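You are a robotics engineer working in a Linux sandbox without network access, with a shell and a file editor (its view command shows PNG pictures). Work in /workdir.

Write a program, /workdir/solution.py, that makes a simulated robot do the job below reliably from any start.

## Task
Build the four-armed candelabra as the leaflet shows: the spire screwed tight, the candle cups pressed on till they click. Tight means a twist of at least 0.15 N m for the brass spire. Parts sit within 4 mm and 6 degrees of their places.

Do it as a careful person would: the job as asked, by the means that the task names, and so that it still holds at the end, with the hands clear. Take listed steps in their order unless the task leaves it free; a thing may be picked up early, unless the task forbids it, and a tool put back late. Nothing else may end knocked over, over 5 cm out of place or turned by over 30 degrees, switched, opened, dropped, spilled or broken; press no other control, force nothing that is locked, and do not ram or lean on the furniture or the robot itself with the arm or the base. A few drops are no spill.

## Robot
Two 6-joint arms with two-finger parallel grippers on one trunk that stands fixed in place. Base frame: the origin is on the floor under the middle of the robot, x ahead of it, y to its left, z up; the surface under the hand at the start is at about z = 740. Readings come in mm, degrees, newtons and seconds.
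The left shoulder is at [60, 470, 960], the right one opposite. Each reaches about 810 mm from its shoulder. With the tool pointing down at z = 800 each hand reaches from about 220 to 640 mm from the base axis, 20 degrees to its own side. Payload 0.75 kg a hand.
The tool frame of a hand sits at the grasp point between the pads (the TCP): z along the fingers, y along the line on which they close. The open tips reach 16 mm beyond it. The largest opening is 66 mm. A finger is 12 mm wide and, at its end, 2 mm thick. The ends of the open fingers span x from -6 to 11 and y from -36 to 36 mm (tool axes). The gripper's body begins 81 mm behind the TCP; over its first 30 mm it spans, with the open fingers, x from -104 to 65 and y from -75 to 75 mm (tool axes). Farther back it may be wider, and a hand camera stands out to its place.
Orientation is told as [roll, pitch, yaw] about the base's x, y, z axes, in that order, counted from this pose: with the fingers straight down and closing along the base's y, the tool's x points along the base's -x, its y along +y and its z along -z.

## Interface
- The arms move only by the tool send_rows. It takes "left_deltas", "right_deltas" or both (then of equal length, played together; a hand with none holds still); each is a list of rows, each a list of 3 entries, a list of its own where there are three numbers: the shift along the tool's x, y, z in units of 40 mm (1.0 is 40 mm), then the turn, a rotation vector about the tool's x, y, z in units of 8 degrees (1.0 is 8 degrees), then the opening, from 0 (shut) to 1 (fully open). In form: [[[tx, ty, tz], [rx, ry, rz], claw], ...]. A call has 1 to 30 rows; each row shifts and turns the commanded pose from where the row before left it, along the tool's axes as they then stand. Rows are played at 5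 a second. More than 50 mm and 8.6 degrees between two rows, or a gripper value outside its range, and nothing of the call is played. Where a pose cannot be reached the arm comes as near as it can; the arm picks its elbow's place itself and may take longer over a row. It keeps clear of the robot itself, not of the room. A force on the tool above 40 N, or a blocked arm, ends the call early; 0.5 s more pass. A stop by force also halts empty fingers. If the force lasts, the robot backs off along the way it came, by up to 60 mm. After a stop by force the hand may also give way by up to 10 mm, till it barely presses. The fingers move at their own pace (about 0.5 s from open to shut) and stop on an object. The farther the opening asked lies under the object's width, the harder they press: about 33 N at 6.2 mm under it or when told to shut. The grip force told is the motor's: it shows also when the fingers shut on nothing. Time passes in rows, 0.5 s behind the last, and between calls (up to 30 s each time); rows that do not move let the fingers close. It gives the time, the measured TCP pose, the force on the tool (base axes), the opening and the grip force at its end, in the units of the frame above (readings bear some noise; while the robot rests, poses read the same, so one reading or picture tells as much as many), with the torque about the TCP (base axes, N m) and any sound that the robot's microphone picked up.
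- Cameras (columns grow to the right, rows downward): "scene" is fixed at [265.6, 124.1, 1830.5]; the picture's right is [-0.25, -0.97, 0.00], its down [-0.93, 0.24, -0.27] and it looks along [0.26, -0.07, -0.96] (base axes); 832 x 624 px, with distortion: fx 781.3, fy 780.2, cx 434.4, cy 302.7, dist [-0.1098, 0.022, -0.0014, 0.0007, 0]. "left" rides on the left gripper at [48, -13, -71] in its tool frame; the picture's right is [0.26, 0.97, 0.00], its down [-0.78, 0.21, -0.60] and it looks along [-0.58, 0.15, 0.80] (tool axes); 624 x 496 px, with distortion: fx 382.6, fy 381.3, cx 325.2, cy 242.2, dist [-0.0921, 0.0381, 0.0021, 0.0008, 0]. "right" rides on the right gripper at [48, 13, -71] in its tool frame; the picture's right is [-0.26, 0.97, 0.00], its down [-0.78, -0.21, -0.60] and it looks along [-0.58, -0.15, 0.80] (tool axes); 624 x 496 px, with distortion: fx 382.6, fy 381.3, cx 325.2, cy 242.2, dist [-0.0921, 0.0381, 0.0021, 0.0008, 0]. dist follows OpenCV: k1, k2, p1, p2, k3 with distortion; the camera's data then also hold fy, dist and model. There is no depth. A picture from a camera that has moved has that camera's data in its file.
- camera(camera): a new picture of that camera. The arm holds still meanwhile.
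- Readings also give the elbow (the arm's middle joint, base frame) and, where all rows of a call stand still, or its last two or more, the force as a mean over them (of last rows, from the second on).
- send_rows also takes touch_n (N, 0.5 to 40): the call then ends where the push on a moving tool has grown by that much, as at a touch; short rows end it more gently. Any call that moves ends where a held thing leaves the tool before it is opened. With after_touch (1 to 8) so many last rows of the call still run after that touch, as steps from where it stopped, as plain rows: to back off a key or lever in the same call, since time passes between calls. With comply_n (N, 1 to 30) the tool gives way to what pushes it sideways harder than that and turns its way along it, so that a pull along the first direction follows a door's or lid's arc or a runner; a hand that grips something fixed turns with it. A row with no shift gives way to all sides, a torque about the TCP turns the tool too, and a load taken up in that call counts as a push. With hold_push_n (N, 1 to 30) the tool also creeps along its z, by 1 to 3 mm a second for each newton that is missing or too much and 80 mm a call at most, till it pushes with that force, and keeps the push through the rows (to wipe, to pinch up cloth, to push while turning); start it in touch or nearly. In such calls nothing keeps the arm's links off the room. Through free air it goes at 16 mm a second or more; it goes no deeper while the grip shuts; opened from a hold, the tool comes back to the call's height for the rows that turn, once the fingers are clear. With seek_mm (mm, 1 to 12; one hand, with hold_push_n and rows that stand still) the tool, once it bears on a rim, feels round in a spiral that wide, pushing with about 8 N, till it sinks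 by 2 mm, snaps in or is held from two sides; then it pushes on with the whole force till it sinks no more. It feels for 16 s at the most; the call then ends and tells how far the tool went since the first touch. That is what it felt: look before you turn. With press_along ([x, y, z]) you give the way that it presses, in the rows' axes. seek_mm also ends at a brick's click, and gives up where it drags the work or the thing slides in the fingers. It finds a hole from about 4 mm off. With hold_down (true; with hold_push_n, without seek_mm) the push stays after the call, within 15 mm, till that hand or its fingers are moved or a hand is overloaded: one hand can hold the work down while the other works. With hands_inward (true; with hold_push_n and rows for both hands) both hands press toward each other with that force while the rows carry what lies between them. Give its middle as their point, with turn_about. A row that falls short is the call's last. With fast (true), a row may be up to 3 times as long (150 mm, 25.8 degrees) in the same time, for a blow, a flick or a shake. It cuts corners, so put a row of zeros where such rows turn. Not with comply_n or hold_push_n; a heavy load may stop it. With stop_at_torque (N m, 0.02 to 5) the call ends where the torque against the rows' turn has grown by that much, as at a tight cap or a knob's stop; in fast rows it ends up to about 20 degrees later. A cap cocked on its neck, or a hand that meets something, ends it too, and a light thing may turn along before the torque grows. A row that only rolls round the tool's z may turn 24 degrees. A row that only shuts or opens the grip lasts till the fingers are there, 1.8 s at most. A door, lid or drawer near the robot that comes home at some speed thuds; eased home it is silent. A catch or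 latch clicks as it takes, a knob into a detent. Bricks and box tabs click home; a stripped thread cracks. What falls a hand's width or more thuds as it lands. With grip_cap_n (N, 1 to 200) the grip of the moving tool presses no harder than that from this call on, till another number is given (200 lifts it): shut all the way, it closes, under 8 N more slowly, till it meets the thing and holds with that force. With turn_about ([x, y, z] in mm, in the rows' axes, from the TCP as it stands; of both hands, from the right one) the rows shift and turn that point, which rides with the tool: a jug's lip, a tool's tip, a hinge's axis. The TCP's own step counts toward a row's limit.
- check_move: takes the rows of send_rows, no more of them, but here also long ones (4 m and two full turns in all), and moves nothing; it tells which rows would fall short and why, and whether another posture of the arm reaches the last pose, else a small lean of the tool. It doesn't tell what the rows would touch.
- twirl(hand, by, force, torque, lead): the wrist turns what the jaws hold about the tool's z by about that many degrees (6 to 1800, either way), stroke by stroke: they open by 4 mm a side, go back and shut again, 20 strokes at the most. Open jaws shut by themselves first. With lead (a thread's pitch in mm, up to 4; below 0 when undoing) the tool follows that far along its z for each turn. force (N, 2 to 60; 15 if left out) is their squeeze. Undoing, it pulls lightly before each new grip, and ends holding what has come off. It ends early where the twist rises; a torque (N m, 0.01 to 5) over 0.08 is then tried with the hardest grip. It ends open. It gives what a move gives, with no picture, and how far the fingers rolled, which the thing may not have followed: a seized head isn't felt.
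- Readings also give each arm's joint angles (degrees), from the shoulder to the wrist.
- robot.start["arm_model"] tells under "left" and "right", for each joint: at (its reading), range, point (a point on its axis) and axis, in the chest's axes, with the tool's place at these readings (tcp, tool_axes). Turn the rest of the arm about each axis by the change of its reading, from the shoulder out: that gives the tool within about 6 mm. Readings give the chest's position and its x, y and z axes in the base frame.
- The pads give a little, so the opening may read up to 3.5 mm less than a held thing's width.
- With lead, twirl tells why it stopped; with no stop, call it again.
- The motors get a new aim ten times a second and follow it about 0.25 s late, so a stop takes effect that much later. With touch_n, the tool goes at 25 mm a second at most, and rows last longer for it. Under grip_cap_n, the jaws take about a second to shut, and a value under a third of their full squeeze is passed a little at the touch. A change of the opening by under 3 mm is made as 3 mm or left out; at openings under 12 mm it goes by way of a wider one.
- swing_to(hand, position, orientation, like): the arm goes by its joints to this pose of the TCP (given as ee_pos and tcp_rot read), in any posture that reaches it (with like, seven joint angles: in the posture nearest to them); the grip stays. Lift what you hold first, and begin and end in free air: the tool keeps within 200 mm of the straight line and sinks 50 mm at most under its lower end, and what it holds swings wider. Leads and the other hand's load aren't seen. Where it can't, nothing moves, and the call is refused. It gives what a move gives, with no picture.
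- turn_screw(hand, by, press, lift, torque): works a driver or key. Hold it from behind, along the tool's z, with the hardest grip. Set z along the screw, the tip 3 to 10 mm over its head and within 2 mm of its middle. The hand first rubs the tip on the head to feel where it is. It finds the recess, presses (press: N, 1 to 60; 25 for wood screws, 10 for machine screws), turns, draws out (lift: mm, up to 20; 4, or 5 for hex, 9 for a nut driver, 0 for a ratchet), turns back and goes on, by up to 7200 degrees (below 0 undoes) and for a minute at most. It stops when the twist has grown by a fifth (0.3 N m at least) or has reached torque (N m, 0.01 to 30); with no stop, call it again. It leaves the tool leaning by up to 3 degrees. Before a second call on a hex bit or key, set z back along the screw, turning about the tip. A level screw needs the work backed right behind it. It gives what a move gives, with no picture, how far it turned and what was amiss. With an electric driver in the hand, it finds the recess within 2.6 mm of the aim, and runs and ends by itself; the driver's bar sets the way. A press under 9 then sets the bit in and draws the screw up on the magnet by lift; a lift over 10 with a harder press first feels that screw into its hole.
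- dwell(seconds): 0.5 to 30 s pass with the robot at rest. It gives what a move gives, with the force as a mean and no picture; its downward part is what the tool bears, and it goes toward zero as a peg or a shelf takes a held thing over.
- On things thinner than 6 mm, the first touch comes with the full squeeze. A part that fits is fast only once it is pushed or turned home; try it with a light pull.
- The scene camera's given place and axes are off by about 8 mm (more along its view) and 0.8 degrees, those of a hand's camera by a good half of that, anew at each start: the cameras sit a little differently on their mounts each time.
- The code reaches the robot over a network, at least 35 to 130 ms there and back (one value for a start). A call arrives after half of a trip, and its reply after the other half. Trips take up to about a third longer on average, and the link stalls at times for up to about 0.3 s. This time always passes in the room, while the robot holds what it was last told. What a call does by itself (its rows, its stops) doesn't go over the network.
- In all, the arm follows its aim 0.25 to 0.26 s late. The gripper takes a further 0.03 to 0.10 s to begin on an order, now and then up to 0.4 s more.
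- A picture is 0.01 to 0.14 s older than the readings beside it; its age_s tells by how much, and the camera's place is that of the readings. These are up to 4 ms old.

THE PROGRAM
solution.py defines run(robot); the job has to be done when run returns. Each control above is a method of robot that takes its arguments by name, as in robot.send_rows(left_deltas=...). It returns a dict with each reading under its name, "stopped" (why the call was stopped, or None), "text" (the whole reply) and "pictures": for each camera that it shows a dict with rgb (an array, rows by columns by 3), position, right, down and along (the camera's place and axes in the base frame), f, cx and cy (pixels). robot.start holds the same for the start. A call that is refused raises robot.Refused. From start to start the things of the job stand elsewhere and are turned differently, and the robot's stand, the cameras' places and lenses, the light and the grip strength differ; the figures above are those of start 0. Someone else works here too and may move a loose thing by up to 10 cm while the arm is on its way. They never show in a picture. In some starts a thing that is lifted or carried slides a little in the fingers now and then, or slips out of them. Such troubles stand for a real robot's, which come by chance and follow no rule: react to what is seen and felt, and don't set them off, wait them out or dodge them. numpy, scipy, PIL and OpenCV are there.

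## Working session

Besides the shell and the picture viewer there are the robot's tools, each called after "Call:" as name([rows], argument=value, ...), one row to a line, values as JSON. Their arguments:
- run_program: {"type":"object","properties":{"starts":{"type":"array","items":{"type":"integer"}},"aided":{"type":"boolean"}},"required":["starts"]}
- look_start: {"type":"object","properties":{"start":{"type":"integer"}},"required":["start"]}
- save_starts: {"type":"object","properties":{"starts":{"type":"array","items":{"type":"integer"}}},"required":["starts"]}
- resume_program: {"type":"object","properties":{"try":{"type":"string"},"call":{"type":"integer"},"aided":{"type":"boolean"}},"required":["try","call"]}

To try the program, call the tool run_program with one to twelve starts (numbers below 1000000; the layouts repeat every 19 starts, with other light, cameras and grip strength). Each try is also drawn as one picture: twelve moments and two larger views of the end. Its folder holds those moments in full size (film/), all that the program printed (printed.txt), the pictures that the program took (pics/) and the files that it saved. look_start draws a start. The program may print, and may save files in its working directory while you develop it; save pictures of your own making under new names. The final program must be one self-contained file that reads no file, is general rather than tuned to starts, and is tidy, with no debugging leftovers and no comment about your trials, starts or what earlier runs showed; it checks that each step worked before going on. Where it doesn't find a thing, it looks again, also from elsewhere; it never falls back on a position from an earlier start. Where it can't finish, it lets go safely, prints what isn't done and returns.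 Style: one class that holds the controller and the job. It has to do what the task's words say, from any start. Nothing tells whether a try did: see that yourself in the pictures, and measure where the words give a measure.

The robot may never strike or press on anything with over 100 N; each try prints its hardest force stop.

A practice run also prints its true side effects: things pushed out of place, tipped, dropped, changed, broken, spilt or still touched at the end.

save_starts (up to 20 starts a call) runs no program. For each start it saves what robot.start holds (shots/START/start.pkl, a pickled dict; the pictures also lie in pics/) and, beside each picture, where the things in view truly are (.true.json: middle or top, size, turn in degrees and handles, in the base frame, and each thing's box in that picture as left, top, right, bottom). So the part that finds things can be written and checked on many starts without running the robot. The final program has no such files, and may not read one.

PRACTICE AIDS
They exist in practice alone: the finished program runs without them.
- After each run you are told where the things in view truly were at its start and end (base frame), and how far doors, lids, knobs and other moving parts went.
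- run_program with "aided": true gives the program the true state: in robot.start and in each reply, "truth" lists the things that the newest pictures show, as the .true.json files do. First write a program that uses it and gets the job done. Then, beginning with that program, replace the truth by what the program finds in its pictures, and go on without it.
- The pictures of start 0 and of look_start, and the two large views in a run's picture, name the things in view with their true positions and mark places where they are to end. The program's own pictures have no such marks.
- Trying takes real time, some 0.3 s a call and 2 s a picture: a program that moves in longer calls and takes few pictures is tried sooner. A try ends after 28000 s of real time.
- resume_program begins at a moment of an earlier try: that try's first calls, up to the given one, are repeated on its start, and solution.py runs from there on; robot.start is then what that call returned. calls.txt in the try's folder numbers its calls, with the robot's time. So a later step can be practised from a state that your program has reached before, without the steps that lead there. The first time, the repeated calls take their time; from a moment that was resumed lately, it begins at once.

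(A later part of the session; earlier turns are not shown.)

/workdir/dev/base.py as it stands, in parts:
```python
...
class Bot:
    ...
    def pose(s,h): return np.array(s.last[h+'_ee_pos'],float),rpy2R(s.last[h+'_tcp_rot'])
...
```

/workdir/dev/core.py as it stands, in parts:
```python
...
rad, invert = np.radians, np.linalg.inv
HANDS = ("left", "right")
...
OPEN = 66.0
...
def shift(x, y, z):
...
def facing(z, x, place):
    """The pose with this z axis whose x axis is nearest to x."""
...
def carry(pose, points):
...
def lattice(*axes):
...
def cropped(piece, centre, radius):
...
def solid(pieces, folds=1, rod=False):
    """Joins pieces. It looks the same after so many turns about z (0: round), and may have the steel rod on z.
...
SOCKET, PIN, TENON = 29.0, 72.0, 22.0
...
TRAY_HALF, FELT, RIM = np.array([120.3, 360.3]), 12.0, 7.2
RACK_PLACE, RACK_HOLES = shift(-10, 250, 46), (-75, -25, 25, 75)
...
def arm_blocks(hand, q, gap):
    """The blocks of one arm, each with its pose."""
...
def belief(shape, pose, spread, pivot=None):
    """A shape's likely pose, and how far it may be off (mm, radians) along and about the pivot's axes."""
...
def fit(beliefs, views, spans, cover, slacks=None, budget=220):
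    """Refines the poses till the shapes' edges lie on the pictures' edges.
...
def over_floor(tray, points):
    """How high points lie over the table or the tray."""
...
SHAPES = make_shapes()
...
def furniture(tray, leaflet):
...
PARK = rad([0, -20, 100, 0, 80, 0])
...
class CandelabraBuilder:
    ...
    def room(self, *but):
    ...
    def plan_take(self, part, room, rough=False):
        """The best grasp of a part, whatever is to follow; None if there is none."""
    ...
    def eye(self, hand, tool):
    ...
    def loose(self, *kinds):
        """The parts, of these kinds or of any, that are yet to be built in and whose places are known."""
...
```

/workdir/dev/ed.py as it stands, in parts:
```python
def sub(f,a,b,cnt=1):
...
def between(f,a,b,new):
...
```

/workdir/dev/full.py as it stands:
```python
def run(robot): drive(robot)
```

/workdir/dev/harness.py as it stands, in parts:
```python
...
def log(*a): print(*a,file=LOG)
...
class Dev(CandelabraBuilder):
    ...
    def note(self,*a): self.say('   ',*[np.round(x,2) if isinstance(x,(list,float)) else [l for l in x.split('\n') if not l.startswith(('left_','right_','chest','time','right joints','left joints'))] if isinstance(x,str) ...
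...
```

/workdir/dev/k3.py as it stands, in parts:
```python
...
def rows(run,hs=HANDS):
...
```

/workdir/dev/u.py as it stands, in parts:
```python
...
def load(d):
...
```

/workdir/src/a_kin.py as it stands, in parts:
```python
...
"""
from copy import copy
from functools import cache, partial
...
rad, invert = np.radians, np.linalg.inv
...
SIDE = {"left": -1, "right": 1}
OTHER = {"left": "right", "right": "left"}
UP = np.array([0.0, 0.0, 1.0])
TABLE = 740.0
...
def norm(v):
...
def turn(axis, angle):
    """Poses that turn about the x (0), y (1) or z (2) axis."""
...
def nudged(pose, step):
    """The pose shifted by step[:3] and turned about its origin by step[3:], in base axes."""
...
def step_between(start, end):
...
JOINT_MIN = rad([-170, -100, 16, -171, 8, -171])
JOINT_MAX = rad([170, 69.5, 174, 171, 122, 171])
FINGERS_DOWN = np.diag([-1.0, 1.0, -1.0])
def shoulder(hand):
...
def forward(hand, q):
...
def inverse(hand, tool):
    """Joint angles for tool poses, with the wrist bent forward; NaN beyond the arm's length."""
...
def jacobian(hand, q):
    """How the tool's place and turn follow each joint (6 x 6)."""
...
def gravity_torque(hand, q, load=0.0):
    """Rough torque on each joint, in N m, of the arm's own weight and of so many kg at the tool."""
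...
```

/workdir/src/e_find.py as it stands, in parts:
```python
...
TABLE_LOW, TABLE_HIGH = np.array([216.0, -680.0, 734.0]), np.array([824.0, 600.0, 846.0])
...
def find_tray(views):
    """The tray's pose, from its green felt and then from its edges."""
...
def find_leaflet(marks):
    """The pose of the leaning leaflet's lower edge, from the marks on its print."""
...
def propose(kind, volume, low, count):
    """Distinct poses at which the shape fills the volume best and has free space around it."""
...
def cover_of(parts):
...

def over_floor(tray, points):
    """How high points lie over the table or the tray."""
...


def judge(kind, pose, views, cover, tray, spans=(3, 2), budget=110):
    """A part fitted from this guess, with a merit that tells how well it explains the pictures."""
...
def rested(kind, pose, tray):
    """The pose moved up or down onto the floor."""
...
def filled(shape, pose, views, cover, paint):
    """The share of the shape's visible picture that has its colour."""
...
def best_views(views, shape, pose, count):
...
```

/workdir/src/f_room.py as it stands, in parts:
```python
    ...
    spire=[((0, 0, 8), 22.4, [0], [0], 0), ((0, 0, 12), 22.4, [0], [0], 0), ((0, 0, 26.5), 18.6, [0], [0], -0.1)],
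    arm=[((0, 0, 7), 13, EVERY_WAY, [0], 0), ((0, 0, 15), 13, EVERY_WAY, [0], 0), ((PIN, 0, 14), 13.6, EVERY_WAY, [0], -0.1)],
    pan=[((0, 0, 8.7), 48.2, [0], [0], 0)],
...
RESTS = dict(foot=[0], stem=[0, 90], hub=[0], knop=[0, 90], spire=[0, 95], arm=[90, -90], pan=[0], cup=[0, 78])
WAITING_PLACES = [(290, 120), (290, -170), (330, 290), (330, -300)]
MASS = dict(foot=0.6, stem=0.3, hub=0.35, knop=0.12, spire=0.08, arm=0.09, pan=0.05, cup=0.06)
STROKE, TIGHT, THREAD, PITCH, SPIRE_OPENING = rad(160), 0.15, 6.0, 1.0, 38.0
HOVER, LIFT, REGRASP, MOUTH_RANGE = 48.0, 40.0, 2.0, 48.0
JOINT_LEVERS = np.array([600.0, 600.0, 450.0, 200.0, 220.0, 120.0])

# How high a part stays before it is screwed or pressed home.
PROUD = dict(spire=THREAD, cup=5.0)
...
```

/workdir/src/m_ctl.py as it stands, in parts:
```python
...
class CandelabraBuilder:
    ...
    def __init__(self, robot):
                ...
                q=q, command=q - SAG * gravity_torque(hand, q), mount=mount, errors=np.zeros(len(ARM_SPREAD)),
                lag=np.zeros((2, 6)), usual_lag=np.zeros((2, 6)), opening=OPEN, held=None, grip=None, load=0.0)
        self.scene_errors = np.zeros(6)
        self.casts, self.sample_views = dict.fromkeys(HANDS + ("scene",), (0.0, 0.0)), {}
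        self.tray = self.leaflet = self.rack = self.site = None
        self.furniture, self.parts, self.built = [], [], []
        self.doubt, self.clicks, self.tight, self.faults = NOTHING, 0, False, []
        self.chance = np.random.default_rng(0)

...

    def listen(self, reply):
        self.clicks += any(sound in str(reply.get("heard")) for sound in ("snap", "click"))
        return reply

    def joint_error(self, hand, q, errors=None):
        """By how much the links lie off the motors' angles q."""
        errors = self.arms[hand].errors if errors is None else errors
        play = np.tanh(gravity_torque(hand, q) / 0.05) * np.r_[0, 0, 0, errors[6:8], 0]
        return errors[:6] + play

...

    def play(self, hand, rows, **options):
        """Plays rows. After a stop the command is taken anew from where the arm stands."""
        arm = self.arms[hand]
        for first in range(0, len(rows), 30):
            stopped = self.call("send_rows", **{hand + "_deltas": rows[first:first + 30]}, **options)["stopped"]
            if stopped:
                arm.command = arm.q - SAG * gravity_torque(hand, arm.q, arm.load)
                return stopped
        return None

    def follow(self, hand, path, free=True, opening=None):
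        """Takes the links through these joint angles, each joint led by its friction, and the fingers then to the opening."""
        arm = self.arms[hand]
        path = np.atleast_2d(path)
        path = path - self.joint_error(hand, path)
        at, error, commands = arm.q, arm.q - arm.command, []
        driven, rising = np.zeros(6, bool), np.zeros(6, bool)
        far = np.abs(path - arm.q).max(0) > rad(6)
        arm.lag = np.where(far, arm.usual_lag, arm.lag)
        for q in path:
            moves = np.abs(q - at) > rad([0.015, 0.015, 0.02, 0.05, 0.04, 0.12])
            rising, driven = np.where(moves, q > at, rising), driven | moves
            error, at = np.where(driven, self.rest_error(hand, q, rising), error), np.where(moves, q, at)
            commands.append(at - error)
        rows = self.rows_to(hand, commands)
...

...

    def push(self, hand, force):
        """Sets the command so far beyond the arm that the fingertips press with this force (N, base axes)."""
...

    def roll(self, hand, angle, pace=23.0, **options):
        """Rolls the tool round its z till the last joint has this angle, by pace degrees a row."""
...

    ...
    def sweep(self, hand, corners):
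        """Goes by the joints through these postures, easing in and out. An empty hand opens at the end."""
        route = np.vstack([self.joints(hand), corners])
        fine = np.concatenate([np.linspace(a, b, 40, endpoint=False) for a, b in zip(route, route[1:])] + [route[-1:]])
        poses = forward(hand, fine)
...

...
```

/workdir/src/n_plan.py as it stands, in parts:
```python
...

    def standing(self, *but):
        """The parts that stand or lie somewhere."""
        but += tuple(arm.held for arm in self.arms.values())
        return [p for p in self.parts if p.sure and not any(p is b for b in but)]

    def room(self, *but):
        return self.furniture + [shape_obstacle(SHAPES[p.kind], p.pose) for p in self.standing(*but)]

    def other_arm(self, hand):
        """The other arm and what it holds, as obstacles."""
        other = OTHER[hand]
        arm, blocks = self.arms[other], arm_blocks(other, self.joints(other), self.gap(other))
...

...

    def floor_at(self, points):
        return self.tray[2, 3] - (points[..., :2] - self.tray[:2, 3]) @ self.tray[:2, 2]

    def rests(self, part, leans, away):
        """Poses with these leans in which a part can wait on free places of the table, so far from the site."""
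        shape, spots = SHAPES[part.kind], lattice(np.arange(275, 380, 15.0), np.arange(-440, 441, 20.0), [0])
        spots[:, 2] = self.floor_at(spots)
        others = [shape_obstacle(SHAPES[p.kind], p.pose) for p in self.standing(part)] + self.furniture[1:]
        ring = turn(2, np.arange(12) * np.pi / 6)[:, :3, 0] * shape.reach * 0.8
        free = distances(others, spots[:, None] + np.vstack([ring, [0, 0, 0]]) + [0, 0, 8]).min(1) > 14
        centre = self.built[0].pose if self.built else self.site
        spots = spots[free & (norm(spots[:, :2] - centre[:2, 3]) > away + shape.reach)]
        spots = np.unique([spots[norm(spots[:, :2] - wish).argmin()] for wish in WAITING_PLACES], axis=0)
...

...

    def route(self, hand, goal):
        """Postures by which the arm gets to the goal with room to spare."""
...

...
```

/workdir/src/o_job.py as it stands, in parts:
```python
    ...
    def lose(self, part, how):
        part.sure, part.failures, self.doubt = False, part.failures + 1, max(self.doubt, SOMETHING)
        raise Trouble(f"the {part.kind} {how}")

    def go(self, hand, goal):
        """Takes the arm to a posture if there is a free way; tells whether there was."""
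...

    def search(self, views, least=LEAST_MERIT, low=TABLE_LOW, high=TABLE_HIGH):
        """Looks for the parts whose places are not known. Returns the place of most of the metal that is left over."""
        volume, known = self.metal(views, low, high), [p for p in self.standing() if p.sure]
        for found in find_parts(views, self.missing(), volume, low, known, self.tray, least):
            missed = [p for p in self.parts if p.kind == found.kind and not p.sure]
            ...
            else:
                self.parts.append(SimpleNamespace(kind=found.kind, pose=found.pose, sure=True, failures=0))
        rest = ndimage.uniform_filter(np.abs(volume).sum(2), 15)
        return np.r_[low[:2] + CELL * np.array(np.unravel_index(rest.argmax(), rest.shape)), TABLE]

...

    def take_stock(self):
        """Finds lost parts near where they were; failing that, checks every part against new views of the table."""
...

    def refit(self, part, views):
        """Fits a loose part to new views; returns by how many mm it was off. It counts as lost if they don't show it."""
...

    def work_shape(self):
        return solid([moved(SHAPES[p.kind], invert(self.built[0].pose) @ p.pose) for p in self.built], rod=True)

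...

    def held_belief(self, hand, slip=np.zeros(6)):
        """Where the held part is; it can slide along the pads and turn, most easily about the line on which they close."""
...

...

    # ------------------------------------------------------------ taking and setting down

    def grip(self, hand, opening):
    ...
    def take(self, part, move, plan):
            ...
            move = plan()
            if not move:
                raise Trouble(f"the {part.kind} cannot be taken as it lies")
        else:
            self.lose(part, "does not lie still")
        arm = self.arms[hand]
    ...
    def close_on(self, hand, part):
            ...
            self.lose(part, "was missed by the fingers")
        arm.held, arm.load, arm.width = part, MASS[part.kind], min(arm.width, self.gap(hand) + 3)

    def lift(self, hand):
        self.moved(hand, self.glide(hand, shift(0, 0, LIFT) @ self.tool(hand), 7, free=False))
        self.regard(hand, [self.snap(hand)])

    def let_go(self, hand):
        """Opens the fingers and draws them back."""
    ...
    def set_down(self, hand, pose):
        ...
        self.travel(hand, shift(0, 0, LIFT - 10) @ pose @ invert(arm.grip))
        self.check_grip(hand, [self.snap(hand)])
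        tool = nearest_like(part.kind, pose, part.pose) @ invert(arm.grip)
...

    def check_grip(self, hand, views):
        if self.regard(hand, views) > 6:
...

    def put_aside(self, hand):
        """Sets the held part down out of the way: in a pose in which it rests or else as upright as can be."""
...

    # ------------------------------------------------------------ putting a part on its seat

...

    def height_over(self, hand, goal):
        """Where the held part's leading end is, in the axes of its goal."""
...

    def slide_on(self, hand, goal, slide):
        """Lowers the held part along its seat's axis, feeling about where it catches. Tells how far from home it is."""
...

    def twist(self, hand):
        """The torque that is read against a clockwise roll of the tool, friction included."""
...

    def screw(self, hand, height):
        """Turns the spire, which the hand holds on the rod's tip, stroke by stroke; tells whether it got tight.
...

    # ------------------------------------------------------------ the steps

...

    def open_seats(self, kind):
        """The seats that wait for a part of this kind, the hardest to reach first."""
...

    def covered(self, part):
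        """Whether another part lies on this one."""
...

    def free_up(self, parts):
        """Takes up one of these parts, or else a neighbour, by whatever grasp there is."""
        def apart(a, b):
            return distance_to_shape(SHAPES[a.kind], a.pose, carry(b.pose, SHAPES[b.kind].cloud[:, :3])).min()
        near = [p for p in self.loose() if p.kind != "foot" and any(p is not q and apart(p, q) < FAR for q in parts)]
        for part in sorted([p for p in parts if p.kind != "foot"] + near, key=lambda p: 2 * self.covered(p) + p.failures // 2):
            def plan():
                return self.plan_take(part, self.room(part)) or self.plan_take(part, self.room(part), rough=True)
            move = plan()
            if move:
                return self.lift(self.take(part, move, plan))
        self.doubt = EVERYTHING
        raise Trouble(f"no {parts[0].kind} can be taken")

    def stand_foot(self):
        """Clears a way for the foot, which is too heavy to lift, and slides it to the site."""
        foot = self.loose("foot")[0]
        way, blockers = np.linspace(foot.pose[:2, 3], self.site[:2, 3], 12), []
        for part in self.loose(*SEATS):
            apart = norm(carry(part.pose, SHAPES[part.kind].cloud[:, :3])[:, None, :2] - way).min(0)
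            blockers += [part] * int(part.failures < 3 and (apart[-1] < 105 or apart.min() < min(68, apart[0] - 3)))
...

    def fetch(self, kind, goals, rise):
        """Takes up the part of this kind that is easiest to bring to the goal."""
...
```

```bash
cd /workdir/dev; cat > ps.py <<'EOF'
from st import *
def fresh(n,cls=CandelabraBuilder):
    parts,tray,leaflet=pickle.load(open(f'/workdir/surv/{n}_det.pkl','rb'))
    b=cls.__new__(cls); b.tray,b.leaflet=tray,leaflet; b.furniture=furniture(tray,leaflet); b.chance=np.random.default_rng(0)
    b.rack=SimpleNamespace(kind='rack',pose=tray@RACK_PLACE,sure=True)
    b.parts=[b.rack]+[SimpleNamespace(kind=p.kind,pose=p.pose,sure=True,failures=0) for p in parts]; b.built=[]
    b.arms={h:SimpleNamespace(q=PARK.copy(),errors=np.zeros(14),held=None,grip=None,opening=OPEN,load=0,mount=np.eye(4)) for h in HANDS}
    b.reply={h+'_finger_gap':OPEN for h in HANDS}; b.doubt=0; b.faults=[]; b.tight=False
    place=(tray@shift(-TRAY_HALF[0]-88,10-tray[1,3],0))[:3,3]; b.site=facing(tray[:3,2],np.array([1.,0,0]),place)
    return b
if __name__=='__main__':
  for n in range(19,38):
    b=fresh(n)
    for p in b.loose():
        sh=SHAPES[p.kind]; m=carry(p.pose,sh.middle[None])[0]; low=over_floor(b.tray,carry(p.pose,sh.cloud[:,:3])).min()
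        if m[0]>600 and carry(invert(b.tray),m[None])[0,0]>105 and abs(m[1])<330 or p.pose[2,2]<-0.5 or p.kind in('hub','pan') and p.pose[2,2]<0.97:
            a=b.plan_take(p,b.room(p)); r=None if a else b.plan_take(p,b.room(p),True)
            print(n%19,p.kind,m.round(),'axis',np.array2string(p.pose[:3,2],precision=2),'tray edge',(carry(invert(b.tray),m[None])[0,0]-TRAY_HALF[0]).round(),'leaflet',carry(invert(b.leaflet),m[None])[0,:2].round(),'firm' if a else 'rough' if r else 'NONE',round((a or r).score,1) if a or r else '',flush=True)
EOF
time python3 ps.py
```

```text
Traceback (most recent call last):
  File "/workdir/dev/ps.py", line 13, in <module>
    b=fresh(n)
  File "/workdir/dev/ps.py", line 6, in fresh
    b.parts=[b.rack]+[SimpleNamespace(kind=p.kind,pose=p.pose,sure=True,failures=0) for p in parts]; b.built=[]
                                           ^^^^^^
AttributeError: 'tuple' object has no attribute 'kind'

real	0m0.502s
user	0m0.400s
sys	0m0.076s
```

```bash
cd /workdir/dev; sed -i 's/SimpleNamespace(kind=p.kind,pose=p.pose,sure=True,failures=0) for p in parts/SimpleNamespace(kind=p[0],pose=p[1],sure=True,failures=0) for p in parts/' ps.py; time python3 ps.py
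```

```text
2 cup [636.  39. 761.] axis [ 0.42 -0.89  0.2 ] tray edge -10.0 leaflet [-64. 173.] firm -2.3
2 hub [458. 364. 769.] axis [-0.01  0.3   0.95] tray edge -181.0 leaflet [-247.  496.] firm 0.5
3 hub [626. 224. 772.] axis [-0.01  0.    1.  ] tray edge -13.0 leaflet [-57. 229.] firm -0.2
3 cup [ 677. -141.  754.] axis [ 0.35 -0.91  0.21] tray edge 29.0 leaflet [ -15. -137.] rough -0.4
3 cup [641. -59. 766.] axis [0.9  0.36 0.23] tray edge -5.0 leaflet [-49. -54.] firm -0.9
4 cup [ 655. -259.  755.] axis [ 0.65  0.74 -0.16] tray edge 9.0 leaflet [ -88. -304.] firm -0.8
4 cup [ 733. -301.  749.] axis [ 0.86 -0.47  0.19] tray edge 87.0 leaflet [ -14. -353.] firm -1.8
5 cup [ 691. -202.  753.] axis [ 0.42 -0.89  0.19] tray edge 36.0 leaflet [ -17. -171.] firm -1.8
5 cup [ 665. -309.  759.] axis [ 0.88  0.44 -0.17] tray edge 11.0 leaflet [ -40. -278.] firm -0.6
5 spire [677.  73. 754.] axis [-0.69 -0.73  0.06] tray edge 17.0 leaflet [-41. 104.] NONE 
6 cup [ 687. -289.  753.] axis [-0.56 -0.8   0.22] tray edge 37.0 leaflet [ -39. -265.] firm 0.3
8 knop [641.  27. 770.] axis [-0.01 -0.    1.  ] tray edge -3.0 leaflet [-65.  19.] firm -1.2
11 stem [745. 314. 763.] axis [ 0.84 -0.53 -0.15] tray edge 92.0 leaflet [ 41. 514.] firm 0.0
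11 cup [644. -72. 768.] axis [-0.6  -0.78  0.19] tray edge -8.0 leaflet [-67. 129.] firm -0.3
11 spire [668. -56. 756.] axis [-0.54  0.84  0.03] tray edge 16.0 leaflet [-43. 144.] NONE 
11 cup [691. -93. 756.] axis [0.95 0.23 0.19] tray edge 38.0 leaflet [-21. 108.] NONE 
13 cup [660.  22. 762.] axis [ 0.89 -0.43 -0.16] tray edge 10.0 leaflet [-52.  55.] NONE 
14 spire [ 686. -194.  745.] axis [-0.44 -0.89 -0.11] tray edge 39.0 leaflet [ -22. -154.] firm -2.0
14 stem [708. 281. 753.] axis [ 0.99  0.02 -0.15] tray edge 67.0 leaflet [ 19. 321.] firm 0.2
14 cup [ 735. -293.  751.] axis [ 0.61 -0.76 -0.21] tray edge 87.0 leaflet [  23. -254.] firm -3.5
15 cup [ 674. -251.  754.] axis [ 0.8  -0.55  0.22] tray edge 20.0 leaflet [ -55. -260.] firm -0.7
16 spire [ 641. -209.  768.] axis [ 0.32  0.95 -0.01] tray edge -10.0 leaflet [-70. -81.] firm -1.0
17 cup [ 655. -315.  756.] axis [-0.83  0.26  0.5 ] tray edge 17.0 leaflet [  -5. -282.] firm 0.5
18 cup [ 666. -311.  762.] axis [ 0.95  0.27 -0.16] tray edge 12.0 leaflet [ -33. -232.] firm 0.3
18 cup [ 670. -210.  756.] axis [ 0.56 -0.79  0.25] tray edge 17.0 leaflet [ -30. -131.] rough -0.4
18 hub [658. 220. 773.] axis [0.28 0.01 0.96] tray edge 7.0 leaflet [-51. 299.] firm -0.2
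real	0m6.967s
user	0m6.803s
sys	0m0.160s
```

```bash
cd /workdir/dev; cat > e1.py <<'EOF'
from ed import *
sub('a_kin.py','from copy import copy','from contextlib import suppress\nfrom copy import copy')
# ---- controller
sub('m_ctl.py','lag=np.zeros((2, 6)), usual_lag=np.zeros((2, 6)), opening=OPEN, held=None, grip=None, load=0.0)',
 'lag=np.zeros((2, 6)), usual_lag=np.zeros((2, 6)), rows=np.inf, opening=OPEN, held=None, grip=None, load=0.0)')
sub('m_ctl.py','self.tray = self.leaflet = self.rack = self.site = None','self.tray = self.leaflet = self.rack = self.site = self.pending = None')
sub('m_ctl.py','self.doubt, self.clicks, self.tight, self.faults = NOTHING, 0, False, []','self.doubt, self.patience, self.faults = NOTHING, PATIENCE, []')
between('m_ctl.py','    def listen(','    def joint_error','''    def listen(self, reply):
        """A click tells that the cup in the hand has gone home."""
        for arm in self.arms.values():
            if arm.held and arm.held.kind == "cup" and any(sound in str(reply.get("heard")) for sound in ("snap", "click")):
                arm.held.fast = True
        return reply

''')
between('m_ctl.py','    def play(','    def follow(','''    def play(self, hand, rows, **options):
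        """Plays rows. After a stop the command is taken anew from where the arm stands."""
        arm = self.arms[hand]
        arm.rows += len(rows)
        for first in range(0, len(rows), 30):
            stopped = self.call("send_rows", **{hand + "_deltas": rows[first:first + 30]}, **options)["stopped"]
            if stopped:
                arm.command = arm.q - SAG * gravity_torque(hand, arm.q, arm.load)
                arm.rows = self.arms[OTHER[hand]].rows = np.inf
                return stopped
        return None

    def anchor(self, hand):
        """Makes the robot's commanded pose the one reckoned here again, after a stop or after many rows."""
        arm = self.arms[hand]
        if arm.rows > 80 and not arm.held and np.minimum(arm.command - JOINT_MIN, JOINT_MAX - arm.command).min() > rad(8):
            tool = forward(hand, arm.command)
            angles = Rotation.from_matrix(tool[:3, :3] @ FINGERS_DOWN).as_euler("xyz", degrees=True)
            with suppress(self.robot.Refused):
                reply = self.call("swing_to", hand=hand, position=tool[:3, 3].tolist(), orientation=angles.tolist(),
                                  like=np.insert(np.degrees(arm.command), 2, 0).tolist())
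                arm.rows = np.inf if reply["stopped"] else 0

''')
between('m_ctl.py','    def push(','    def roll(','''    def push(self, hand, tool, force):
        """Sets the command so far beyond this pose of the tool that the fingertips press there with this force (N, base axes)."""
        q = inverse(hand, tool)
        q -= self.joint_error(hand, q)
        torque = jacobian(hand, q)[:3].T @ force / 1000
        rising, falling = self.rest_error(hand, q, True), self.rest_error(hand, q, False)
        command = q - (rising + falling + (rising - falling) * np.tanh(torque / 0.3)) / 2 + COMPLIANCE * torque
        return self.play(hand, self.rows_to(hand, [*np.linspace(self.arms[hand].command, command, 4)[1:], command, command]))

''')
sub('m_ctl.py','''        route = np.vstack([self.joints(hand), corners])
''','''        self.anchor(hand)
        route = np.vstack([self.joints(hand), corners])
''')
# ---- room
sub('f_room.py','((PIN, 0, 14), 13.6, EVERY_WAY, [0], -0.1)','((PIN, 0, 14), 13.6, EVERY_WAY, [0], -0.9)')
sub('f_room.py','(330, 290), (330, -300)]','(330, 290), (330, -300), (470, 0)]')
sub('f_room.py','HOVER, LIFT, REGRASP, MOUTH_RANGE = 48.0, 40.0, 2.0, 48.0','HOVER, LIFT, REGRASP, MOUTH_RANGE, PECK, PUSHING_GAP = 48.0, 40.0, 2.0, 48.0, 6.0, 4.0')
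# ---- planning
between('n_plan.py','    def standing(','    def other_arm','''    def standing(self, *but):
        """The parts that are known to stand or lie somewhere."""
        but += tuple(arm.held for arm in self.arms.values())
        return [p for p in self.parts if p.sure and not any(p is b for b in but)]

    def room(self, *but):
        """The furniture and the parts as obstacles, the lost ones where they were last."""
        parts = self.standing(*but) + [p for p in self.parts if not p.sure]
        return self.furniture + [shape_obstacle(SHAPES[p.kind], p.pose) for p in parts]

''')
between('n_plan.py','    def floor_at(','        centre = self.built[0]','''    def rests(self, part, leans, away):
        """Poses with these leans in which a part can wait on free places of the table or the tray, so far from the site."""
        shape, spots = SHAPES[part.kind], lattice(np.arange(275, 560, 15.0), np.arange(-440, 441, 20.0), [TABLE])
        spots[:, 2] -= over_floor(self.tray, spots)
        others = [shape_obstacle(SHAPES[p.kind], p.pose) for p in self.standing(part)] + self.furniture[2:]
        spokes = np.vstack([turn(2, np.arange(12) * np.pi / 6)[:, :3, 0], [0, 0, 0]])
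        free = distances(others, spots[:, None] + 0.8 * shape.reach * spokes + [0, 0, 8]).min(1) > 14
        free &= np.abs(over_floor(self.tray, spots[:, None] + (0.8 * shape.reach + 11) * spokes)).max(1) < FELT / 2
''')
sub('n_plan.py','''    def route(self''','''    def plan_push(self, part):
        """The best stroke by which the fingertips push a part toward a shoulder: the hand, its first pose and its shift."""
        body, strokes = carry(part.pose, SHAPES[part.kind].cloud[::3, :3]), []
        middle, room, full_room = body.mean(0), self.room(part), self.room()
        behind, below, bearing, tilt, roll = lattice([7, 14, 24], [-3, 1, 5], *map(rad, (range(-90, 91, 15), range(0, 80, 10),
                                                                                         range(0, 360, 45)))).T
        turns = turn(2, bearing) @ turn(1, np.pi - tilt) @ turn(2, roll) @ shift(0, 0, -14)
        for heading, length in lattice(rad(range(0, 360, 15)), [40, 80, 140]):
            way = (self.tray @ turn(2, heading))[:3, 0]
            if distances(self.furniture, body + np.linspace(0, length, 8)[:, None, None] * way).min() < -2.5:
                continue
            tips = middle - np.outer(np.max((middle - body) @ way) + behind, way) - np.outer(below, UP)
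            tools, slides = shift(*tips.T) @ turns, np.outer(length + behind, way)
            for hand in HANDS:
                gain = norm(middle - shoulder(hand)) - norm(middle + length * way - shoulder(hand))
                if gain > 0.25 * length:
                    ease = np.minimum(*(self.ease(hand, inverse(hand, t)) for t in (tools, shift(*slides.T) @ tools)))
                    score = ease + gain / 25 + below / 6 - behind / 30
                    strokes += [(score[i], hand, tools[i], slides[i]) for i in np.flatnonzero(score > -np.inf)]
        back = shift(0, 0, -np.array([0, 12, 28, HOVER]))
        for _, hand, tool, slide in sorted(strokes, key=lambda stroke: -stroke[0]):
            if distances(full_room, hand_points(tool, PUSHING_GAP, COARSE_PROBES)).min() < 3:
                continue
            along = shift(*np.outer(np.linspace(0, 1, 16), slide).T) @ tool
            q = inverse(hand, np.concatenate([tool @ back, along, along[-1] @ back]))
            if self.ease(hand, q).min() > -np.inf and spare_room(full_room, hand, q[:4], PUSHING_GAP).min() > 3 \\
                    and spare_room(room, hand, q[4:], PUSHING_GAP).min() > 3:
                return hand, tool, slide
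        return None

    def route(self''')
# ---- job
sub('o_job.py','''        part.sure, part.failures, self.doubt = False, part.failures + 1, max(self.doubt, SOMETHING)
''','''        part.sure, part.failures, self.doubt = False, part.failures + 1, max(self.doubt, SOMETHING)
        if part is self.pending:
            self.pending, self.built = None, self.built[:-1]
''')
between('o_job.py','    def search(self','        for found in find_parts','''    def search_seats(self, views):
        """Looks whether a lost part of the kind that is due has ended on its seat."""
        for part in [p for p in self.parts if not p.sure and p.hand and p.kind in SEATS and p.kind == self.due()]:
            heights, cover = np.arange(PROUD.get(part.kind, 0), SEATS[part.kind][2], 8), cover_of(self.standing())
            for seat in [] if self.pending else self.open_seats(part.kind):
                seen = max((judge(part.kind, seat @ shift(0, 0, z), views, cover, self.tray, (5, 3, 2)) for z in heights),
                           key=lambda p: p.merit)
                miss = step_between(nearest_like(part.kind, seat, seen.pose), seen.pose)
                if seen.merit > 0.62 and norm(miss[:2]) < 5 and norm(miss[3:5]) < 0.2:
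                    part.pose, part.sure = seen.pose, True
                    self.await_check(part, nearest_like(part.kind, seat, seen.pose))
                    break

    def search(self, views, least=LEAST_MERIT, low=TABLE_LOW, high=TABLE_HIGH):
        """Looks for the parts whose places are not known. Returns the place of most of the metal that is left over."""
        self.search_seats(views)
        volume, known = self.metal(views, low, high), self.standing()
''')
sub('o_job.py','''                self.parts.append(SimpleNamespace(kind=found.kind, pose=found.pose, sure=True, failures=0))
''','''                self.parts.append(SimpleNamespace(kind=found.kind, pose=found.pose, sure=True, failures=0, hand=None,
                                                  fast=found.kind not in PROUD))
''')
between('o_job.py','    def take_stock(','    def refit(','''    def place_tray(self, views):
        self.tray = find_tray(views)
        self.furniture, self.rack.pose = furniture(self.tray, self.leaflet), self.tray @ RACK_PLACE

    def take_stock(self):
        """Finds lost parts near where they were; failing that, checks everything against new views of the table."""
        for part in [p for p in self.parts if not p.sure] * (self.doubt == SOMETHING):
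            if not part.sure:
                self.search_near(part.pose[:3, 3], 0.75)
        if self.doubt == EVERYTHING or not all(p.sure for p in self.parts):
            views = self.survey()
            self.place_tray(views)
            if self.built:
                self.find_work(views)
            for part in self.loose():
                seen = judge(part.kind, part.pose, views, cover_of(self.standing(part)), self.tray, (5, 3, 2))
                part.pose, part.sure = seen.pose, seen.merit > 0.7
            self.search_all(views)
        self.parts, self.doubt = [p for p in self.parts if p.sure], NOTHING

''')
between('o_job.py','    def work_shape(','    def held_belief','''    def follow_work(self, views, parts, others=()):
        """Fits parts that hang together to new views; returns how far they have moved, as a pose."""
        work = belief(joint_shape(parts), parts[0].pose, (4, 4, 1.5, 0.004, 0.004, 0.02), parts[0].pose)
        fit([work, *others], views, (8, 5, 3, 2), cover_of([]), [0.2] + [1.5] * (len(views) - 1), 400)
        if work.support < LEAST_SUPPORT:
            self.doubt = EVERYTHING
            raise Trouble(f"the {parts[0].kind} is not where it was")
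        return move_together(parts, work.pose)

    def find_work(self, views):
        """Finds the candelabra in views of the whole table, wherever it has been moved."""
        foot, shape = self.built[0].pose, joint_shape(self.built)
        places = [p[:2, 3] - foot[:2, 3] for p in propose("foot", self.metal(views), TABLE_LOW, 1)]
        guesses = [foot] + [shift(*place, 0) @ foot @ turn(2, yaw) for place in places for yaw in rad(np.arange(0, 360, 15))]
        fits = [fit([belief(shape, pose, (6, 6, 1.5, 0.004, 0.004, 0.1), pose)], best_views(views, shape, pose, 6), (10, 6, 3, 2),
                    cover_of([])) for pose in guesses]
        move_together(self.built, max(fits, key=lambda b: b.support * (1.25 if b is fits[0] else 1)).pose)

''')
sub('e_find.py','''def over_floor(''','''def joint_shape(parts):
    """Several parts as one shape, in the frame of the first."""
    return solid([moved(SHAPES[p.kind], invert(parts[0].pose) @ p.pose) for p in parts], rod=parts[0].kind == "foot")


def move_together(parts, pose):
    """Moves the first part to this pose and the others with it; returns the change."""
    change = pose @ invert(parts[0].pose)
    for part in parts:
        part.pose = change @ part.pose
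    return change


def over_floor(''')
sub('o_job.py','''    # ------------------------------------------------------------ taking and setting down
''','''    def inspect(self, hand):
        """Looks how the held part sits, from the side too if it seems to have moved far; returns by how many mm."""
        arm, views = self.arms[hand], [self.snap(hand)]
        before, slip = arm.grip, self.regard(hand, views)
        if slip > 6:
            views += self.look(OTHER[hand], carry(arm.held.pose, SHAPES[arm.held.kind].inner), [views[0].pose[:3, 3]])
            arm.grip = before
            slip = self.regard(hand, views)
        return slip

    def check_slip(self, hand, slip):
        if slip > 6:
            raise Trouble(f"the {self.arms[hand].held.kind} has shifted in the fingers")

    # ------------------------------------------------------------ taking and setting down
''')
sub('o_job.py','''        arm.held, arm.load, arm.width = part, MASS[part.kind], min(arm.width, self.gap(hand) + 3)
''','''        arm.held, arm.load, arm.width, part.hand = part, MASS[part.kind], min(arm.width, self.gap(hand) + 3), hand
''')
sub('o_job.py','''        self.regard(hand, [self.snap(hand)])

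    def let_go''','''        self.inspect(hand)

    def let_go''')
sub('o_job.py','self.check_grip(hand, [self.snap(hand)])','self.check_slip(hand, self.inspect(hand))')
between('o_job.py','    def check_grip(','    def put_aside','')
between('o_job.py','    # ------------------------------------------------------------ putting a part on its seat','    def height_over','''    def shove(self, part, hand, tool, slide):
        """Pushes a part along the table with the fingertips, till the stroke ends or the part jams."""
        self.park(OTHER[hand])
        self.travel(hand, tool @ shift(0, 0, -HOVER))
        self.grip(hand, PUSHING_GAP)
        self.moved(hand, self.glide(hand, tool @ shift(0, 0, -20)))
        self.settle(hand, tool @ shift(0, 0, -20), 1.5, 1)
        for share in np.linspace(0, 1, int(norm(slide) / 25) + 2):
            goal = shift(*share * slide) @ tool
            self.moved(hand, self.glide(hand, goal, 6, free=False))
            if norm(self.tool(hand)[:3, 3] - goal[:3, 3]) > 10:
                break
        part.pose, self.doubt = shift(*share * slide) @ part.pose, EVERYTHING
        self.moved(hand, self.glide(hand, self.tool(hand) @ shift(0, 0, -HOVER), 7, free=False))
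        self.lose(part, "has been pushed to a better place")

    # ------------------------------------------------------------ putting a part on its seat

    def sight(self, hand, goal, slide, hosts):
        """Measures the held part and the mouth of its seat with both hands' cameras; returns the goal as it truly lies."""
        arm, views = self.arms[hand], [self.snap(hand), self.snap(OTHER[hand])]
        self.check_slip(hand, self.regard(hand, views))
        held = self.held_belief(hand)
        goal, frame = self.follow_work(views, hosts, [held]) @ goal, hosts[0].pose
        mouth = goal @ shift(0, 0, 0 if arm.held.kind == "arm" else slide)
        centre, cover = (invert(frame) @ mouth)[:3, 3], cover_of(self.standing())
        shape = solid([cropped(moved(SHAPES[p.kind], invert(frame) @ p.pose), centre, MOUTH_RANGE) for p in hosts],
                      rod=hosts[0].kind == "foot")
        seat = belief(shape, frame, (2, 2, 1.5, 0.015, 0.015, 0.015), mouth)
        fit([seat, held], views, (4, 2.5, 1.5, 1), cover[norm(cover - mouth[:3, 3]) > MOUTH_RANGE + 6], [0.2, 1.5], 300)
        arm.grip = invert(self.tool(hand)) @ held.pose
        goal = seat.pose @ invert(frame) @ goal
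        return goal if SHAPES[arm.held.kind].folds else nearest_like(arm.held.kind, goal, held.pose)

''')
between('o_job.py','    def slide_on(','    def twist(','''    def watch(self, hand, goal, slide, eyes):
        """Brings the other hand's camera to where it sees the seat's mouth, from another side than these eyes."""
        arm, helper = self.arms[hand], OTHER[hand]
        way = goal @ shift(0, 0, np.linspace(0, slide, 4)) @ invert(arm.grip)
        blocks = [b for tool in [*way, way[0] @ shift(0, 0, -HOVER)] for b in arm_blocks(hand, inverse(hand, tool), OPEN)[:7]]
        mouth = carry(goal, lattice([-5, 5], [-5, 5], np.array([-3, 4, 11]) + (0 if arm.held.kind == "arm" else slide)))
        places = self.viewpoints(helper, mouth, eyes + [self.eye(hand, self.tool(hand))], heights=(8, 20, 35),
                                 avoid=[block_obstacle(*b) for b in blocks if np.isfinite(b[1]).all()])
        any(self.go(helper, q) for q in places)
        eyes.append(self.eye(helper, self.tool(helper)))

    def enter(self, hand, goal, slide, hosts):
        """Pecks lightly at the seat's mouth with the held part; returns the goal, and whether the part is seen to be in."""
        arm = self.arms[hand]
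        for peck in range(3):
            for _ in range(3):
                goal = self.sight(hand, goal, slide, hosts)
                near = norm(self.height_over(hand, goal) - [0, 0, slide + 4.5]) < 3
                self.settle(hand, goal @ shift(0, 0, slide + 4.5) @ invert(arm.grip))
                self.moved(hand, None)
                if near:
                    break
            aside = self.chance.normal(size=2) * 0.3 * peck
            self.moved(hand, self.glide(hand, goal @ shift(*aside, slide - PECK) @ invert(arm.grip), 3, free=False))
            goal = self.sight(hand, goal, slide, hosts)
            x, y, z = self.height_over(hand, goal)
            if z < slide - PECK / 2 and np.hypot(x, y) < 3.5:
                return goal, True
            self.withdraw(hand, goal, slide + 5)
        return goal, False

    def withdraw(self, hand, goal, height):
        """Draws the held part up along its seat's axis, to this height at least."""
        rise = max(height - self.height_over(hand, goal)[2], 4)
        self.moved(hand, self.glide(hand, shift(*rise * goal[:3, 2]) @ self.tool(hand), 6, free=False))

    def slide_on(self, hand, goal, slide):
        """Lowers the held part along its seat's axis, feeling about where it catches."""
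        arm, caught = self.arms[hand], 0
        proud = PROUD.get(arm.held.kind, 0)
        while caught < 9:
            height = self.height_over(hand, goal)[2]
            aim = max(height - (5 if caught else 9 if height > slide - 22 else 36), proud - 3)
            angle, reach = 2.4 * caught, np.interp(caught, [1, 2, 8], [0, 1, 2.2])
            twist = rad(dict(hub=1.8, arm=0.7).get(arm.held.kind, 0) * caught) * (-1) ** caught
            target = goal @ shift(reach * np.cos(angle), reach * np.sin(angle), aim) @ turn(2, twist)
            self.moved(hand, self.glide(hand, target @ invert(arm.grip), 3 if height - aim < 10 else 6, free=False))
            reached = self.height_over(hand, goal)[2]
            if reached < proud + 2.5 and aim < proud + 1:
                break
            caught = caught + 1 if reached > aim + 2.5 else 0

    def press(self, hand, goal):
        """Presses the held cup down, harder and harder, till it clicks or gives way."""
        arm = self.arms[hand]
        for force in range(7, 22, 3):
            tool = goal @ shift(0, 0, PROUD["cup"] - 1) @ invert(arm.grip)
            stopped, (x, y, z) = self.push(hand, tool, -force * goal[:3, 2]), self.height_over(hand, goal)
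            if stopped or arm.held.fast or np.hypot(x, y) > 6 or z < -9:
                break
        self.relax(hand)

    def drive_home(self, hand, goal, slide):
        """Takes the held part down its seat, and a cup on till it clicks; tells whether it may be let go."""
        part = self.arms[hand].held
        self.slide_on(hand, goal, slide)
        if part.kind == "cup":
            return part.fast or self.press(hand, goal) or part.fast
        self.regard(hand, [self.snap(hand), self.snap(OTHER[hand])])
        x, y, z = self.height_over(hand, goal)
        return np.hypot(x, y) < 6 and z < max(0.4 * slide, PROUD.get(part.kind, 0) + 3.5)

    def put_on(self, hand, goal, slide, hosts):
        """Slides the held part onto its seat, while the other hand watches from the side. Returns the seat."""
        arm, eyes = self.arms[hand], []
        part = arm.held
        self.travel(hand, goal @ shift(0, 0, slide + 12) @ invert(arm.grip))
        try:
            for _ in range(2):
                self.watch(hand, goal, slide, eyes)
                goal, entered = self.enter(hand, goal, slide, hosts)
                if entered and self.drive_home(hand, goal, slide):
                    return goal
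                self.withdraw(hand, goal, slide + 12)
        except Trouble:
            if arm.held and part.kind == "cup" and part.fast:
                return goal
            if arm.held:
                self.withdraw(hand, goal, slide + 16)
            raise
        part.failures, arm.firm = part.failures + 1, False
        raise Trouble(f"the {part.kind} does not go on")

''')
between('o_job.py','    def screw(','    # ------------------------------------------------------------ the steps','''    def screw(self, hand, goal):
        """Turns the spire, which the hand holds on the rod's tip, stroke by stroke till it is tight.

        Long strokes run it down till the twist rises. Short ones then tighten it as far as the pads hold."""
        arm, friction, snug, firm = self.arms[hand], [], False, 0
        height, spire = np.clip(self.height_over(hand, goal)[2], 0, THREAD), arm.held
        spire.pose, arm.held, arm.load = goal @ shift(0, 0, height), None, 0.0
        try:
            self.park(OTHER[hand])
            for stroke in range(24):
                start, twists = SIDE[hand] * arm.q[5], []
                for step in range(1, 5) if snug else ():
                    self.roll(hand, start + rad(3.5) * step)
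                    twists.append(self.twist(hand) - np.mean(friction))
                snug = np.mean(twists[1:]) > TIGHT / 2 if snug else bool(self.roll(hand, STROKE, 11, stop_at_torque=0.12))
                firm += bool(twists) and np.sort(twists)[-2] > TIGHT + 0.02
                height = max(0, height - (SIDE[hand] * arm.q[5] - start) / (2 * np.pi) * PITCH)
                self.note(stroke, snug, twists, height)
                self.relax(hand)
                self.grip(hand, SPIRE_OPENING)
                if firm == 3:
                    break
                self.moved(hand, self.roll(hand, rad(7) * (stroke % 3) - STROKE))
                friction.append(-self.twist(hand))
                self.anchor(hand)
                spire.pose = self.seats("spire")[0] @ shift(0, 0, height)
                self.follow_work([self.snap(hand)], self.built)
                tool = nearest_like("spire", spire.pose @ shift(0, 0, 19.5 - height) @ turn(0, np.pi), self.tool(hand))
                self.settle(hand, tool @ shift(-2 * snug, 0, 0), 0.7)
                self.relax(hand)
                self.grip(hand, 0)
                if self.gap(hand) < 14:
                    break
        finally:
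            spire.fast, arm.grip = firm > 0, invert(self.tool(hand)) @ spire.pose
            self.grip(hand, SPIRE_OPENING)
            self.glide(hand, self.tool(hand) @ shift(0, 0, -HOVER - 12), 7, free=False)

    def await_check(self, part, goal):
        """Counts a part as built in, till a look tells whether it is home."""
        self.pending, part.seat, part.tries = part, invert(self.built[0].pose) @ goal, 0
        self.built.append(part)

    def release(self, hand, goal):
        return self.screw(hand, goal) if self.arms[hand].held.kind == "spire" else self.let_go(hand)

    def install(self, hand, goal, slide):
        goal = self.put_on(hand, goal, slide, self.built)
        self.await_check(self.arms[hand].held, goal)
        self.release(hand, goal)

    def measure_seat(self, part, views):
        """Fits the part that was put on last. Returns how far over its seat it is, which is infinite if it isn't there."""
        shape, hosts = SHAPES[part.kind], self.built[:-1]
        left, home = (belief(shape, pose, (1.5, 1.5, 4, 0.04, 0.04, 0.04)) for pose in (part.pose, hosts[0].pose @ part.seat))
        self.follow_work(views, hosts, [left])
        seen = max([left, fit([home], left.views, (5, 3, 2), cover_of(hosts))], key=lambda b: b.support)
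        there = seen.support > LEAST_SUPPORT and filled(shape, seen.pose, seen.views, cover_of(hosts), PAINT[part.kind]) > 0.5
        part.pose = seen.pose
        return abs((invert(hosts[0].pose @ part.seat) @ seen.pose)[2, 3]) if there else np.inf

    def secure(self, part):
        """Sees whether the part that was put on last is home and fast. If not, takes hold of it again to make it so."""
        hand, arm = part.hand, self.arms[part.hand]
        hover = part.pose @ invert(arm.grip) @ shift(0, 0, -HOVER)
        if norm(self.tool(hand)[:3, 3] - hover[:3, 3]) > 30:
            self.travel(hand, hover)
        views = [self.snap(hand), self.snap(OTHER[hand])]
        off = self.measure_seat(part, views)
        if off > 2.5:
            points = carry(part.pose, SHAPES[part.kind].inner)
            views += self.look(OTHER[hand], points, [v.pose[:3, 3] for v in views], heights=(8, 20, 35))
            off = self.measure_seat(part, views)
        clicked, goal = part.kind == "cup" and part.fast, self.built[0].pose @ part.seat
        if off == np.inf and not clicked:
            self.lose(part, "has not stayed on its seat")
        if not (clicked or part.fast and off < 2.5 or part.tries == 3):
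            part.tries += 1
            self.close_on(hand, part)
            try:
                self.drive_home(hand, goal, SEATS[part.kind][2])
            finally:
                if arm.held:
                    self.release(hand, goal)
            return
        self.faults += [f"the {part.kind} sits {off:.0f} mm off its seat"] * int(off > 4 and not clicked)
        seat = nearest_like(part.kind, min(self.seats(part.kind), key=lambda s: norm(s[:3, 3] - goal[:3, 3])), part.pose)
        spin = step_between(seat, part.pose)[3:] * dict(arm=[1, 1, 1], hub=[0, 0, 1]).get(part.kind, 0)
        part.pose, self.pending = nudged(seat, np.r_[0, 0, 0, spin]), None

''')
between('o_job.py','    def open_seats(','    def covered(','''    def seats(self, kind):
        host, seats, _ = SEATS[kind]
        return [p.pose @ seat for p in self.built if p.kind == host for seat in seats]

    def open_seats(self, kind):
        """The seats that wait for a part of this kind, the farthest from the side where such parts lie first."""
        seats = [s for s in self.seats(kind) if all(p.kind != kind or norm(p.pose[:2, 3] - s[:2, 3]) > 15 for p in self.built)]
        return sorted(seats, key=lambda seat: -remoteness(kind, seat))

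''')
sub('f_room.py','''# How high a part stays''','''
def remoteness(kind, pose):
    """How far a pose is from the shoulder on whose side of the tray parts of this kind mostly lie."""
    return norm(pose[:3, 3] - shoulder("left" if kind == "arm" else "right"))


# How high a part stays''')
between('o_job.py','    def free_up(','    def stand_foot(','''    def free_up(self, parts):
        """Takes up one of these parts, or else a neighbour, by whatever grasp there is, or pushes it into better reach."""
        def apart(a, b):
            return distance_to_shape(SHAPES[a.kind], a.pose, carry(b.pose, SHAPES[b.kind].cloud[:, :3])).min()
        near = [p for p in self.loose() if p.kind != "foot" and any(p is not q and apart(p, q) < FAR for q in parts)]
        for part in sorted([p for p in parts if p.kind != "foot"] + near, key=lambda p: 2 * self.covered(p) + p.failures // 3):
            def plan():
                return self.plan_take(part, self.room(part)) or self.plan_take(part, self.room(part), rough=True)
            move = plan()
            awkward = not self.plan_take(part, self.furniture)
            stroke = self.plan_push(part) if awkward and (part.failures % 3 < 2 or not move) else None
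            if stroke:
                return self.shove(part, *stroke)
            if move:
                part.failures += 1
                return self.lift(self.take(part, move, plan))
        self.doubt, self.patience = EVERYTHING, self.patience - PATIENCE // 4
        raise Trouble(f"no {parts[0].kind} can be taken")

''')
sub('o_job.py','''        if not move:
            for part in blockers:
                part.failures += 1
            return self.free_up''','''        if not move:
            return self.free_up''')
between('o_job.py','    def fetch(',None,'''    def fetch(self, kind, rise):
        """Takes up a part of this kind for the next seat: one that is easy to bring there, and harder to bring elsewhere."""
        parts, seats = [p for p in self.loose(kind) if not self.covered(p)], self.open_seats(kind)
        for seat in seats:
            best, move, part = -np.inf, None, None
            for regrasp in (False, True):
                for candidate in parts:
                    bonus = remoteness(kind, candidate.pose) / 70
                    better = self.plan_move(candidate, seat[None], rise, max(best - bonus, -12), regrasp)
                    best, move, part = (better.score + bonus, better, candidate) if better else (best, move, part)
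            if move:
                return self.lift(self.take(part, move, lambda: self.plan_move(part, seat[None], rise)))
        return self.free_up(self.loose(kind))

    def deliver(self, hand, slide):
        """Brings the held part to a seat, or to a place where it can be taken better."""
        part = self.arms[hand].held
        for seat in self.open_seats(part.kind):
            move = self.plan_move(part, seat[None], slide + 12, -30)
            if move:
                return self.set_down(hand, move.end) if move.goal is None else self.install(hand, move.end, slide)
        return self.put_aside(hand)

    def advance(self):
        """Does the next thing that brings the job nearer to its end."""
        hand, kind = next((hand for hand in HANDS if self.arms[hand].held), None), self.due()
        if self.site is None:
            self.get_ready()
        elif hand and (self.doubt or self.arms[hand].held.kind != kind):
            self.put_aside(hand)
        elif hand:
            self.deliver(hand, SEATS[kind][2])
        elif self.doubt:
            self.take_stock()
        elif self.pending:
            self.secure(self.pending)
        elif not self.loose(kind):
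            self.doubt, self.patience = EVERYTHING, self.patience - PATIENCE // 3
        elif kind == "foot":
            self.stand_foot()
        else:
            self.fetch(kind, SEATS[kind][2] + 12)

    def get_ready(self):
        """Calibrates the robot and finds the tray, the leaflet and the parts."""
        for hand in HANDS:
            self.moved(hand, self.sweep(hand, [PARK]))
        views = self.survey()
        self.leaflet, self.rack = find_leaflet(self.calibrate(views).marks), SimpleNamespace(kind="rack", sure=True)
        self.place_tray(views)
        place = (self.tray @ shift(-TRAY_HALF[0] - 88, 10 - self.tray[1, 3], 0))[:3, 3]
        self.parts, self.site = [self.rack], facing(self.tray[:3, 2], np.array([1.0, 0, 0]), place)
        self.search_all(views)

    def to_do(self):
        """How many parts of each kind are yet to be built in, in the leaflet's order."""
        left = {kind: count - sum(p.kind == kind and p is not self.pending for p in self.built) for kind, count in COUNT.items()}
        return {kind: count for kind, count in left.items() if count}

    def due(self):
        return next(iter(self.to_do()), None)

    def attempt(self, step, *arguments):
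        try:
            step(*arguments)
        except (Trouble, ValueError, self.robot.Refused) as trouble:
            print(trouble)

    def build(self):
        """Does the whole job, and tells what is left undone if it cannot."""
        while self.due() and self.patience > 0:
            before = self.to_do()
            self.attempt(self.advance)
            self.patience = self.patience - 1 if self.to_do() == before else PATIENCE
        for hand in HANDS:
            for _ in range(3):
                self.attempt(self.put_aside if self.arms[hand].held else self.park, hand)
        self.faults += [f"{count} x {kind} not built in" for kind, count in self.to_do().items()]
        self.faults += [f"the {p.kind} is not fast" for p in self.built if not p.fast]
        print("Not done: " + "; ".join(self.faults) if self.faults else "The candelabra is built.")
''')
EOF
python3 e1.py && bash mk.sh dev/full.py && grep -n "floor_at\|self.clicks\|self.tight\|work_shape\|move_work\|check_grip" ../src/*.py
cat > sim.py <<'EOF'
from ps import *
import sys
class Sim(CandelabraBuilder):
    def say(self,*a): self.log.append(' '.join(str(x) for x in a))
    def take(self,part,move,plan):
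        a=self.arms[move.hand]; a.grip=invert(move.start@move.grasp)@part.pose; a.width,a.release,a.firm,a.held=move.width,move.opening,move.firm,part; part.hand=move.hand
        pin=part.kind=='arm' and norm(invert(a.grip)[:2,3])>40
        self.say(f'{part.kind}:{move.hand[0]}{move.score:.1f}'+('' if move.firm else '(rough)')+'P'*int(pin)); return move.hand
    def lift(self,h): self.arms[h].held.pose=shift(0,0,LIFT)@self.arms[h].held.pose
    def set_down(self,h,pose):
        p=self.arms[h].held; p.pose=pose; self.arms[h].held=None; self.say(f'>({pose[0,3]:.0f},{pose[1,3]:.0f}{"U" if p.kind=="arm" and pose[2,2]>.99 else ""})')
    def install(self,h,goal,slide):
        p=self.arms[h].held; p.pose=goal; p.fast=True; self.arms[h].held=None; self.built.append(p); self.say('|')
    def shove(self,part,h,tool,slide):
        self.say('SHOVE',part.kind,h[0],slide.round(),tilt(tool)); part.pose=rested(part.kind,shift(*slide*(1-15/norm(slide)))@part.pose,self.tray); part.failures+=1
    def take_stock(self):
        self.say('STOCK'); self.doubt=0
        for p in self.parts: p.sure=True
    def park(self,h): return True
    def attempt(self,step,*a):
        try: step(*a)
        except Trouble as t: self.say('TROUBLE',t)
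    def stand_foot(self):
        foot=self.loose('foot')[0]; r=self.rng; foot.pose=shift(*r.uniform(-8,8,2),0)@self.site@turn(2,rad(r.uniform(-8,8))); self.built.append(foot)
        for p in self.loose():
            if norm(carry(p.pose,SHAPES[p.kind].cloud[:,:3])[:,:2]-self.site[:2,3]).min()<105: self.say('clear',p.kind); p.pose=self.rests(p,RESTS[p.kind],180)[0]
def make(n):
    b=fresh(n,Sim); b.log=[]; b.pending=None; b.patience=PATIENCE; b.rng=np.random.default_rng(n)
    for p in b.parts[1:]: p.fast=p.kind not in PROUD; p.hand=None
    return b
if __name__=='__main__':
  for n in map(int,sys.argv[1:]):
    t=time.time(); b=make(n+19); b.build(); print(n,f'{time.time()-t:.0f}s',' '.join(b.log),flush=True)
EOF
(python3 sim.py 0 2 4 6 8 10 12 14 16 18 > sim_a.txt 2>&1 &) ; python3 sim.py 5 11 13 3 1 7 9 15 17 > sim_b.txt 2>&1; sleep 20; cat sim_a.txt sim_b.txt | grep -v "is built"
```

```text
0 53s stem:l0.6 | hub:l0.6 | knop:r0.5 | spire:l-4.7 >(247,133) spire:l-2.8 >(275,140) spire:l-0.5 | arm:r-4.3 >(298,-288) arm:r-1.1P | arm:l-0.7P | arm:l-4.9 >(372,292) arm:l-0.9P | arm:l-2.6P >(513,232U) arm:l0.3 | pan:r0.6 | pan:r0.8 | pan:r0.9 | pan:r0.9 | cup:r0.7 | cup:r0.6 | cup:r-0.0 | cup:r0.7 |
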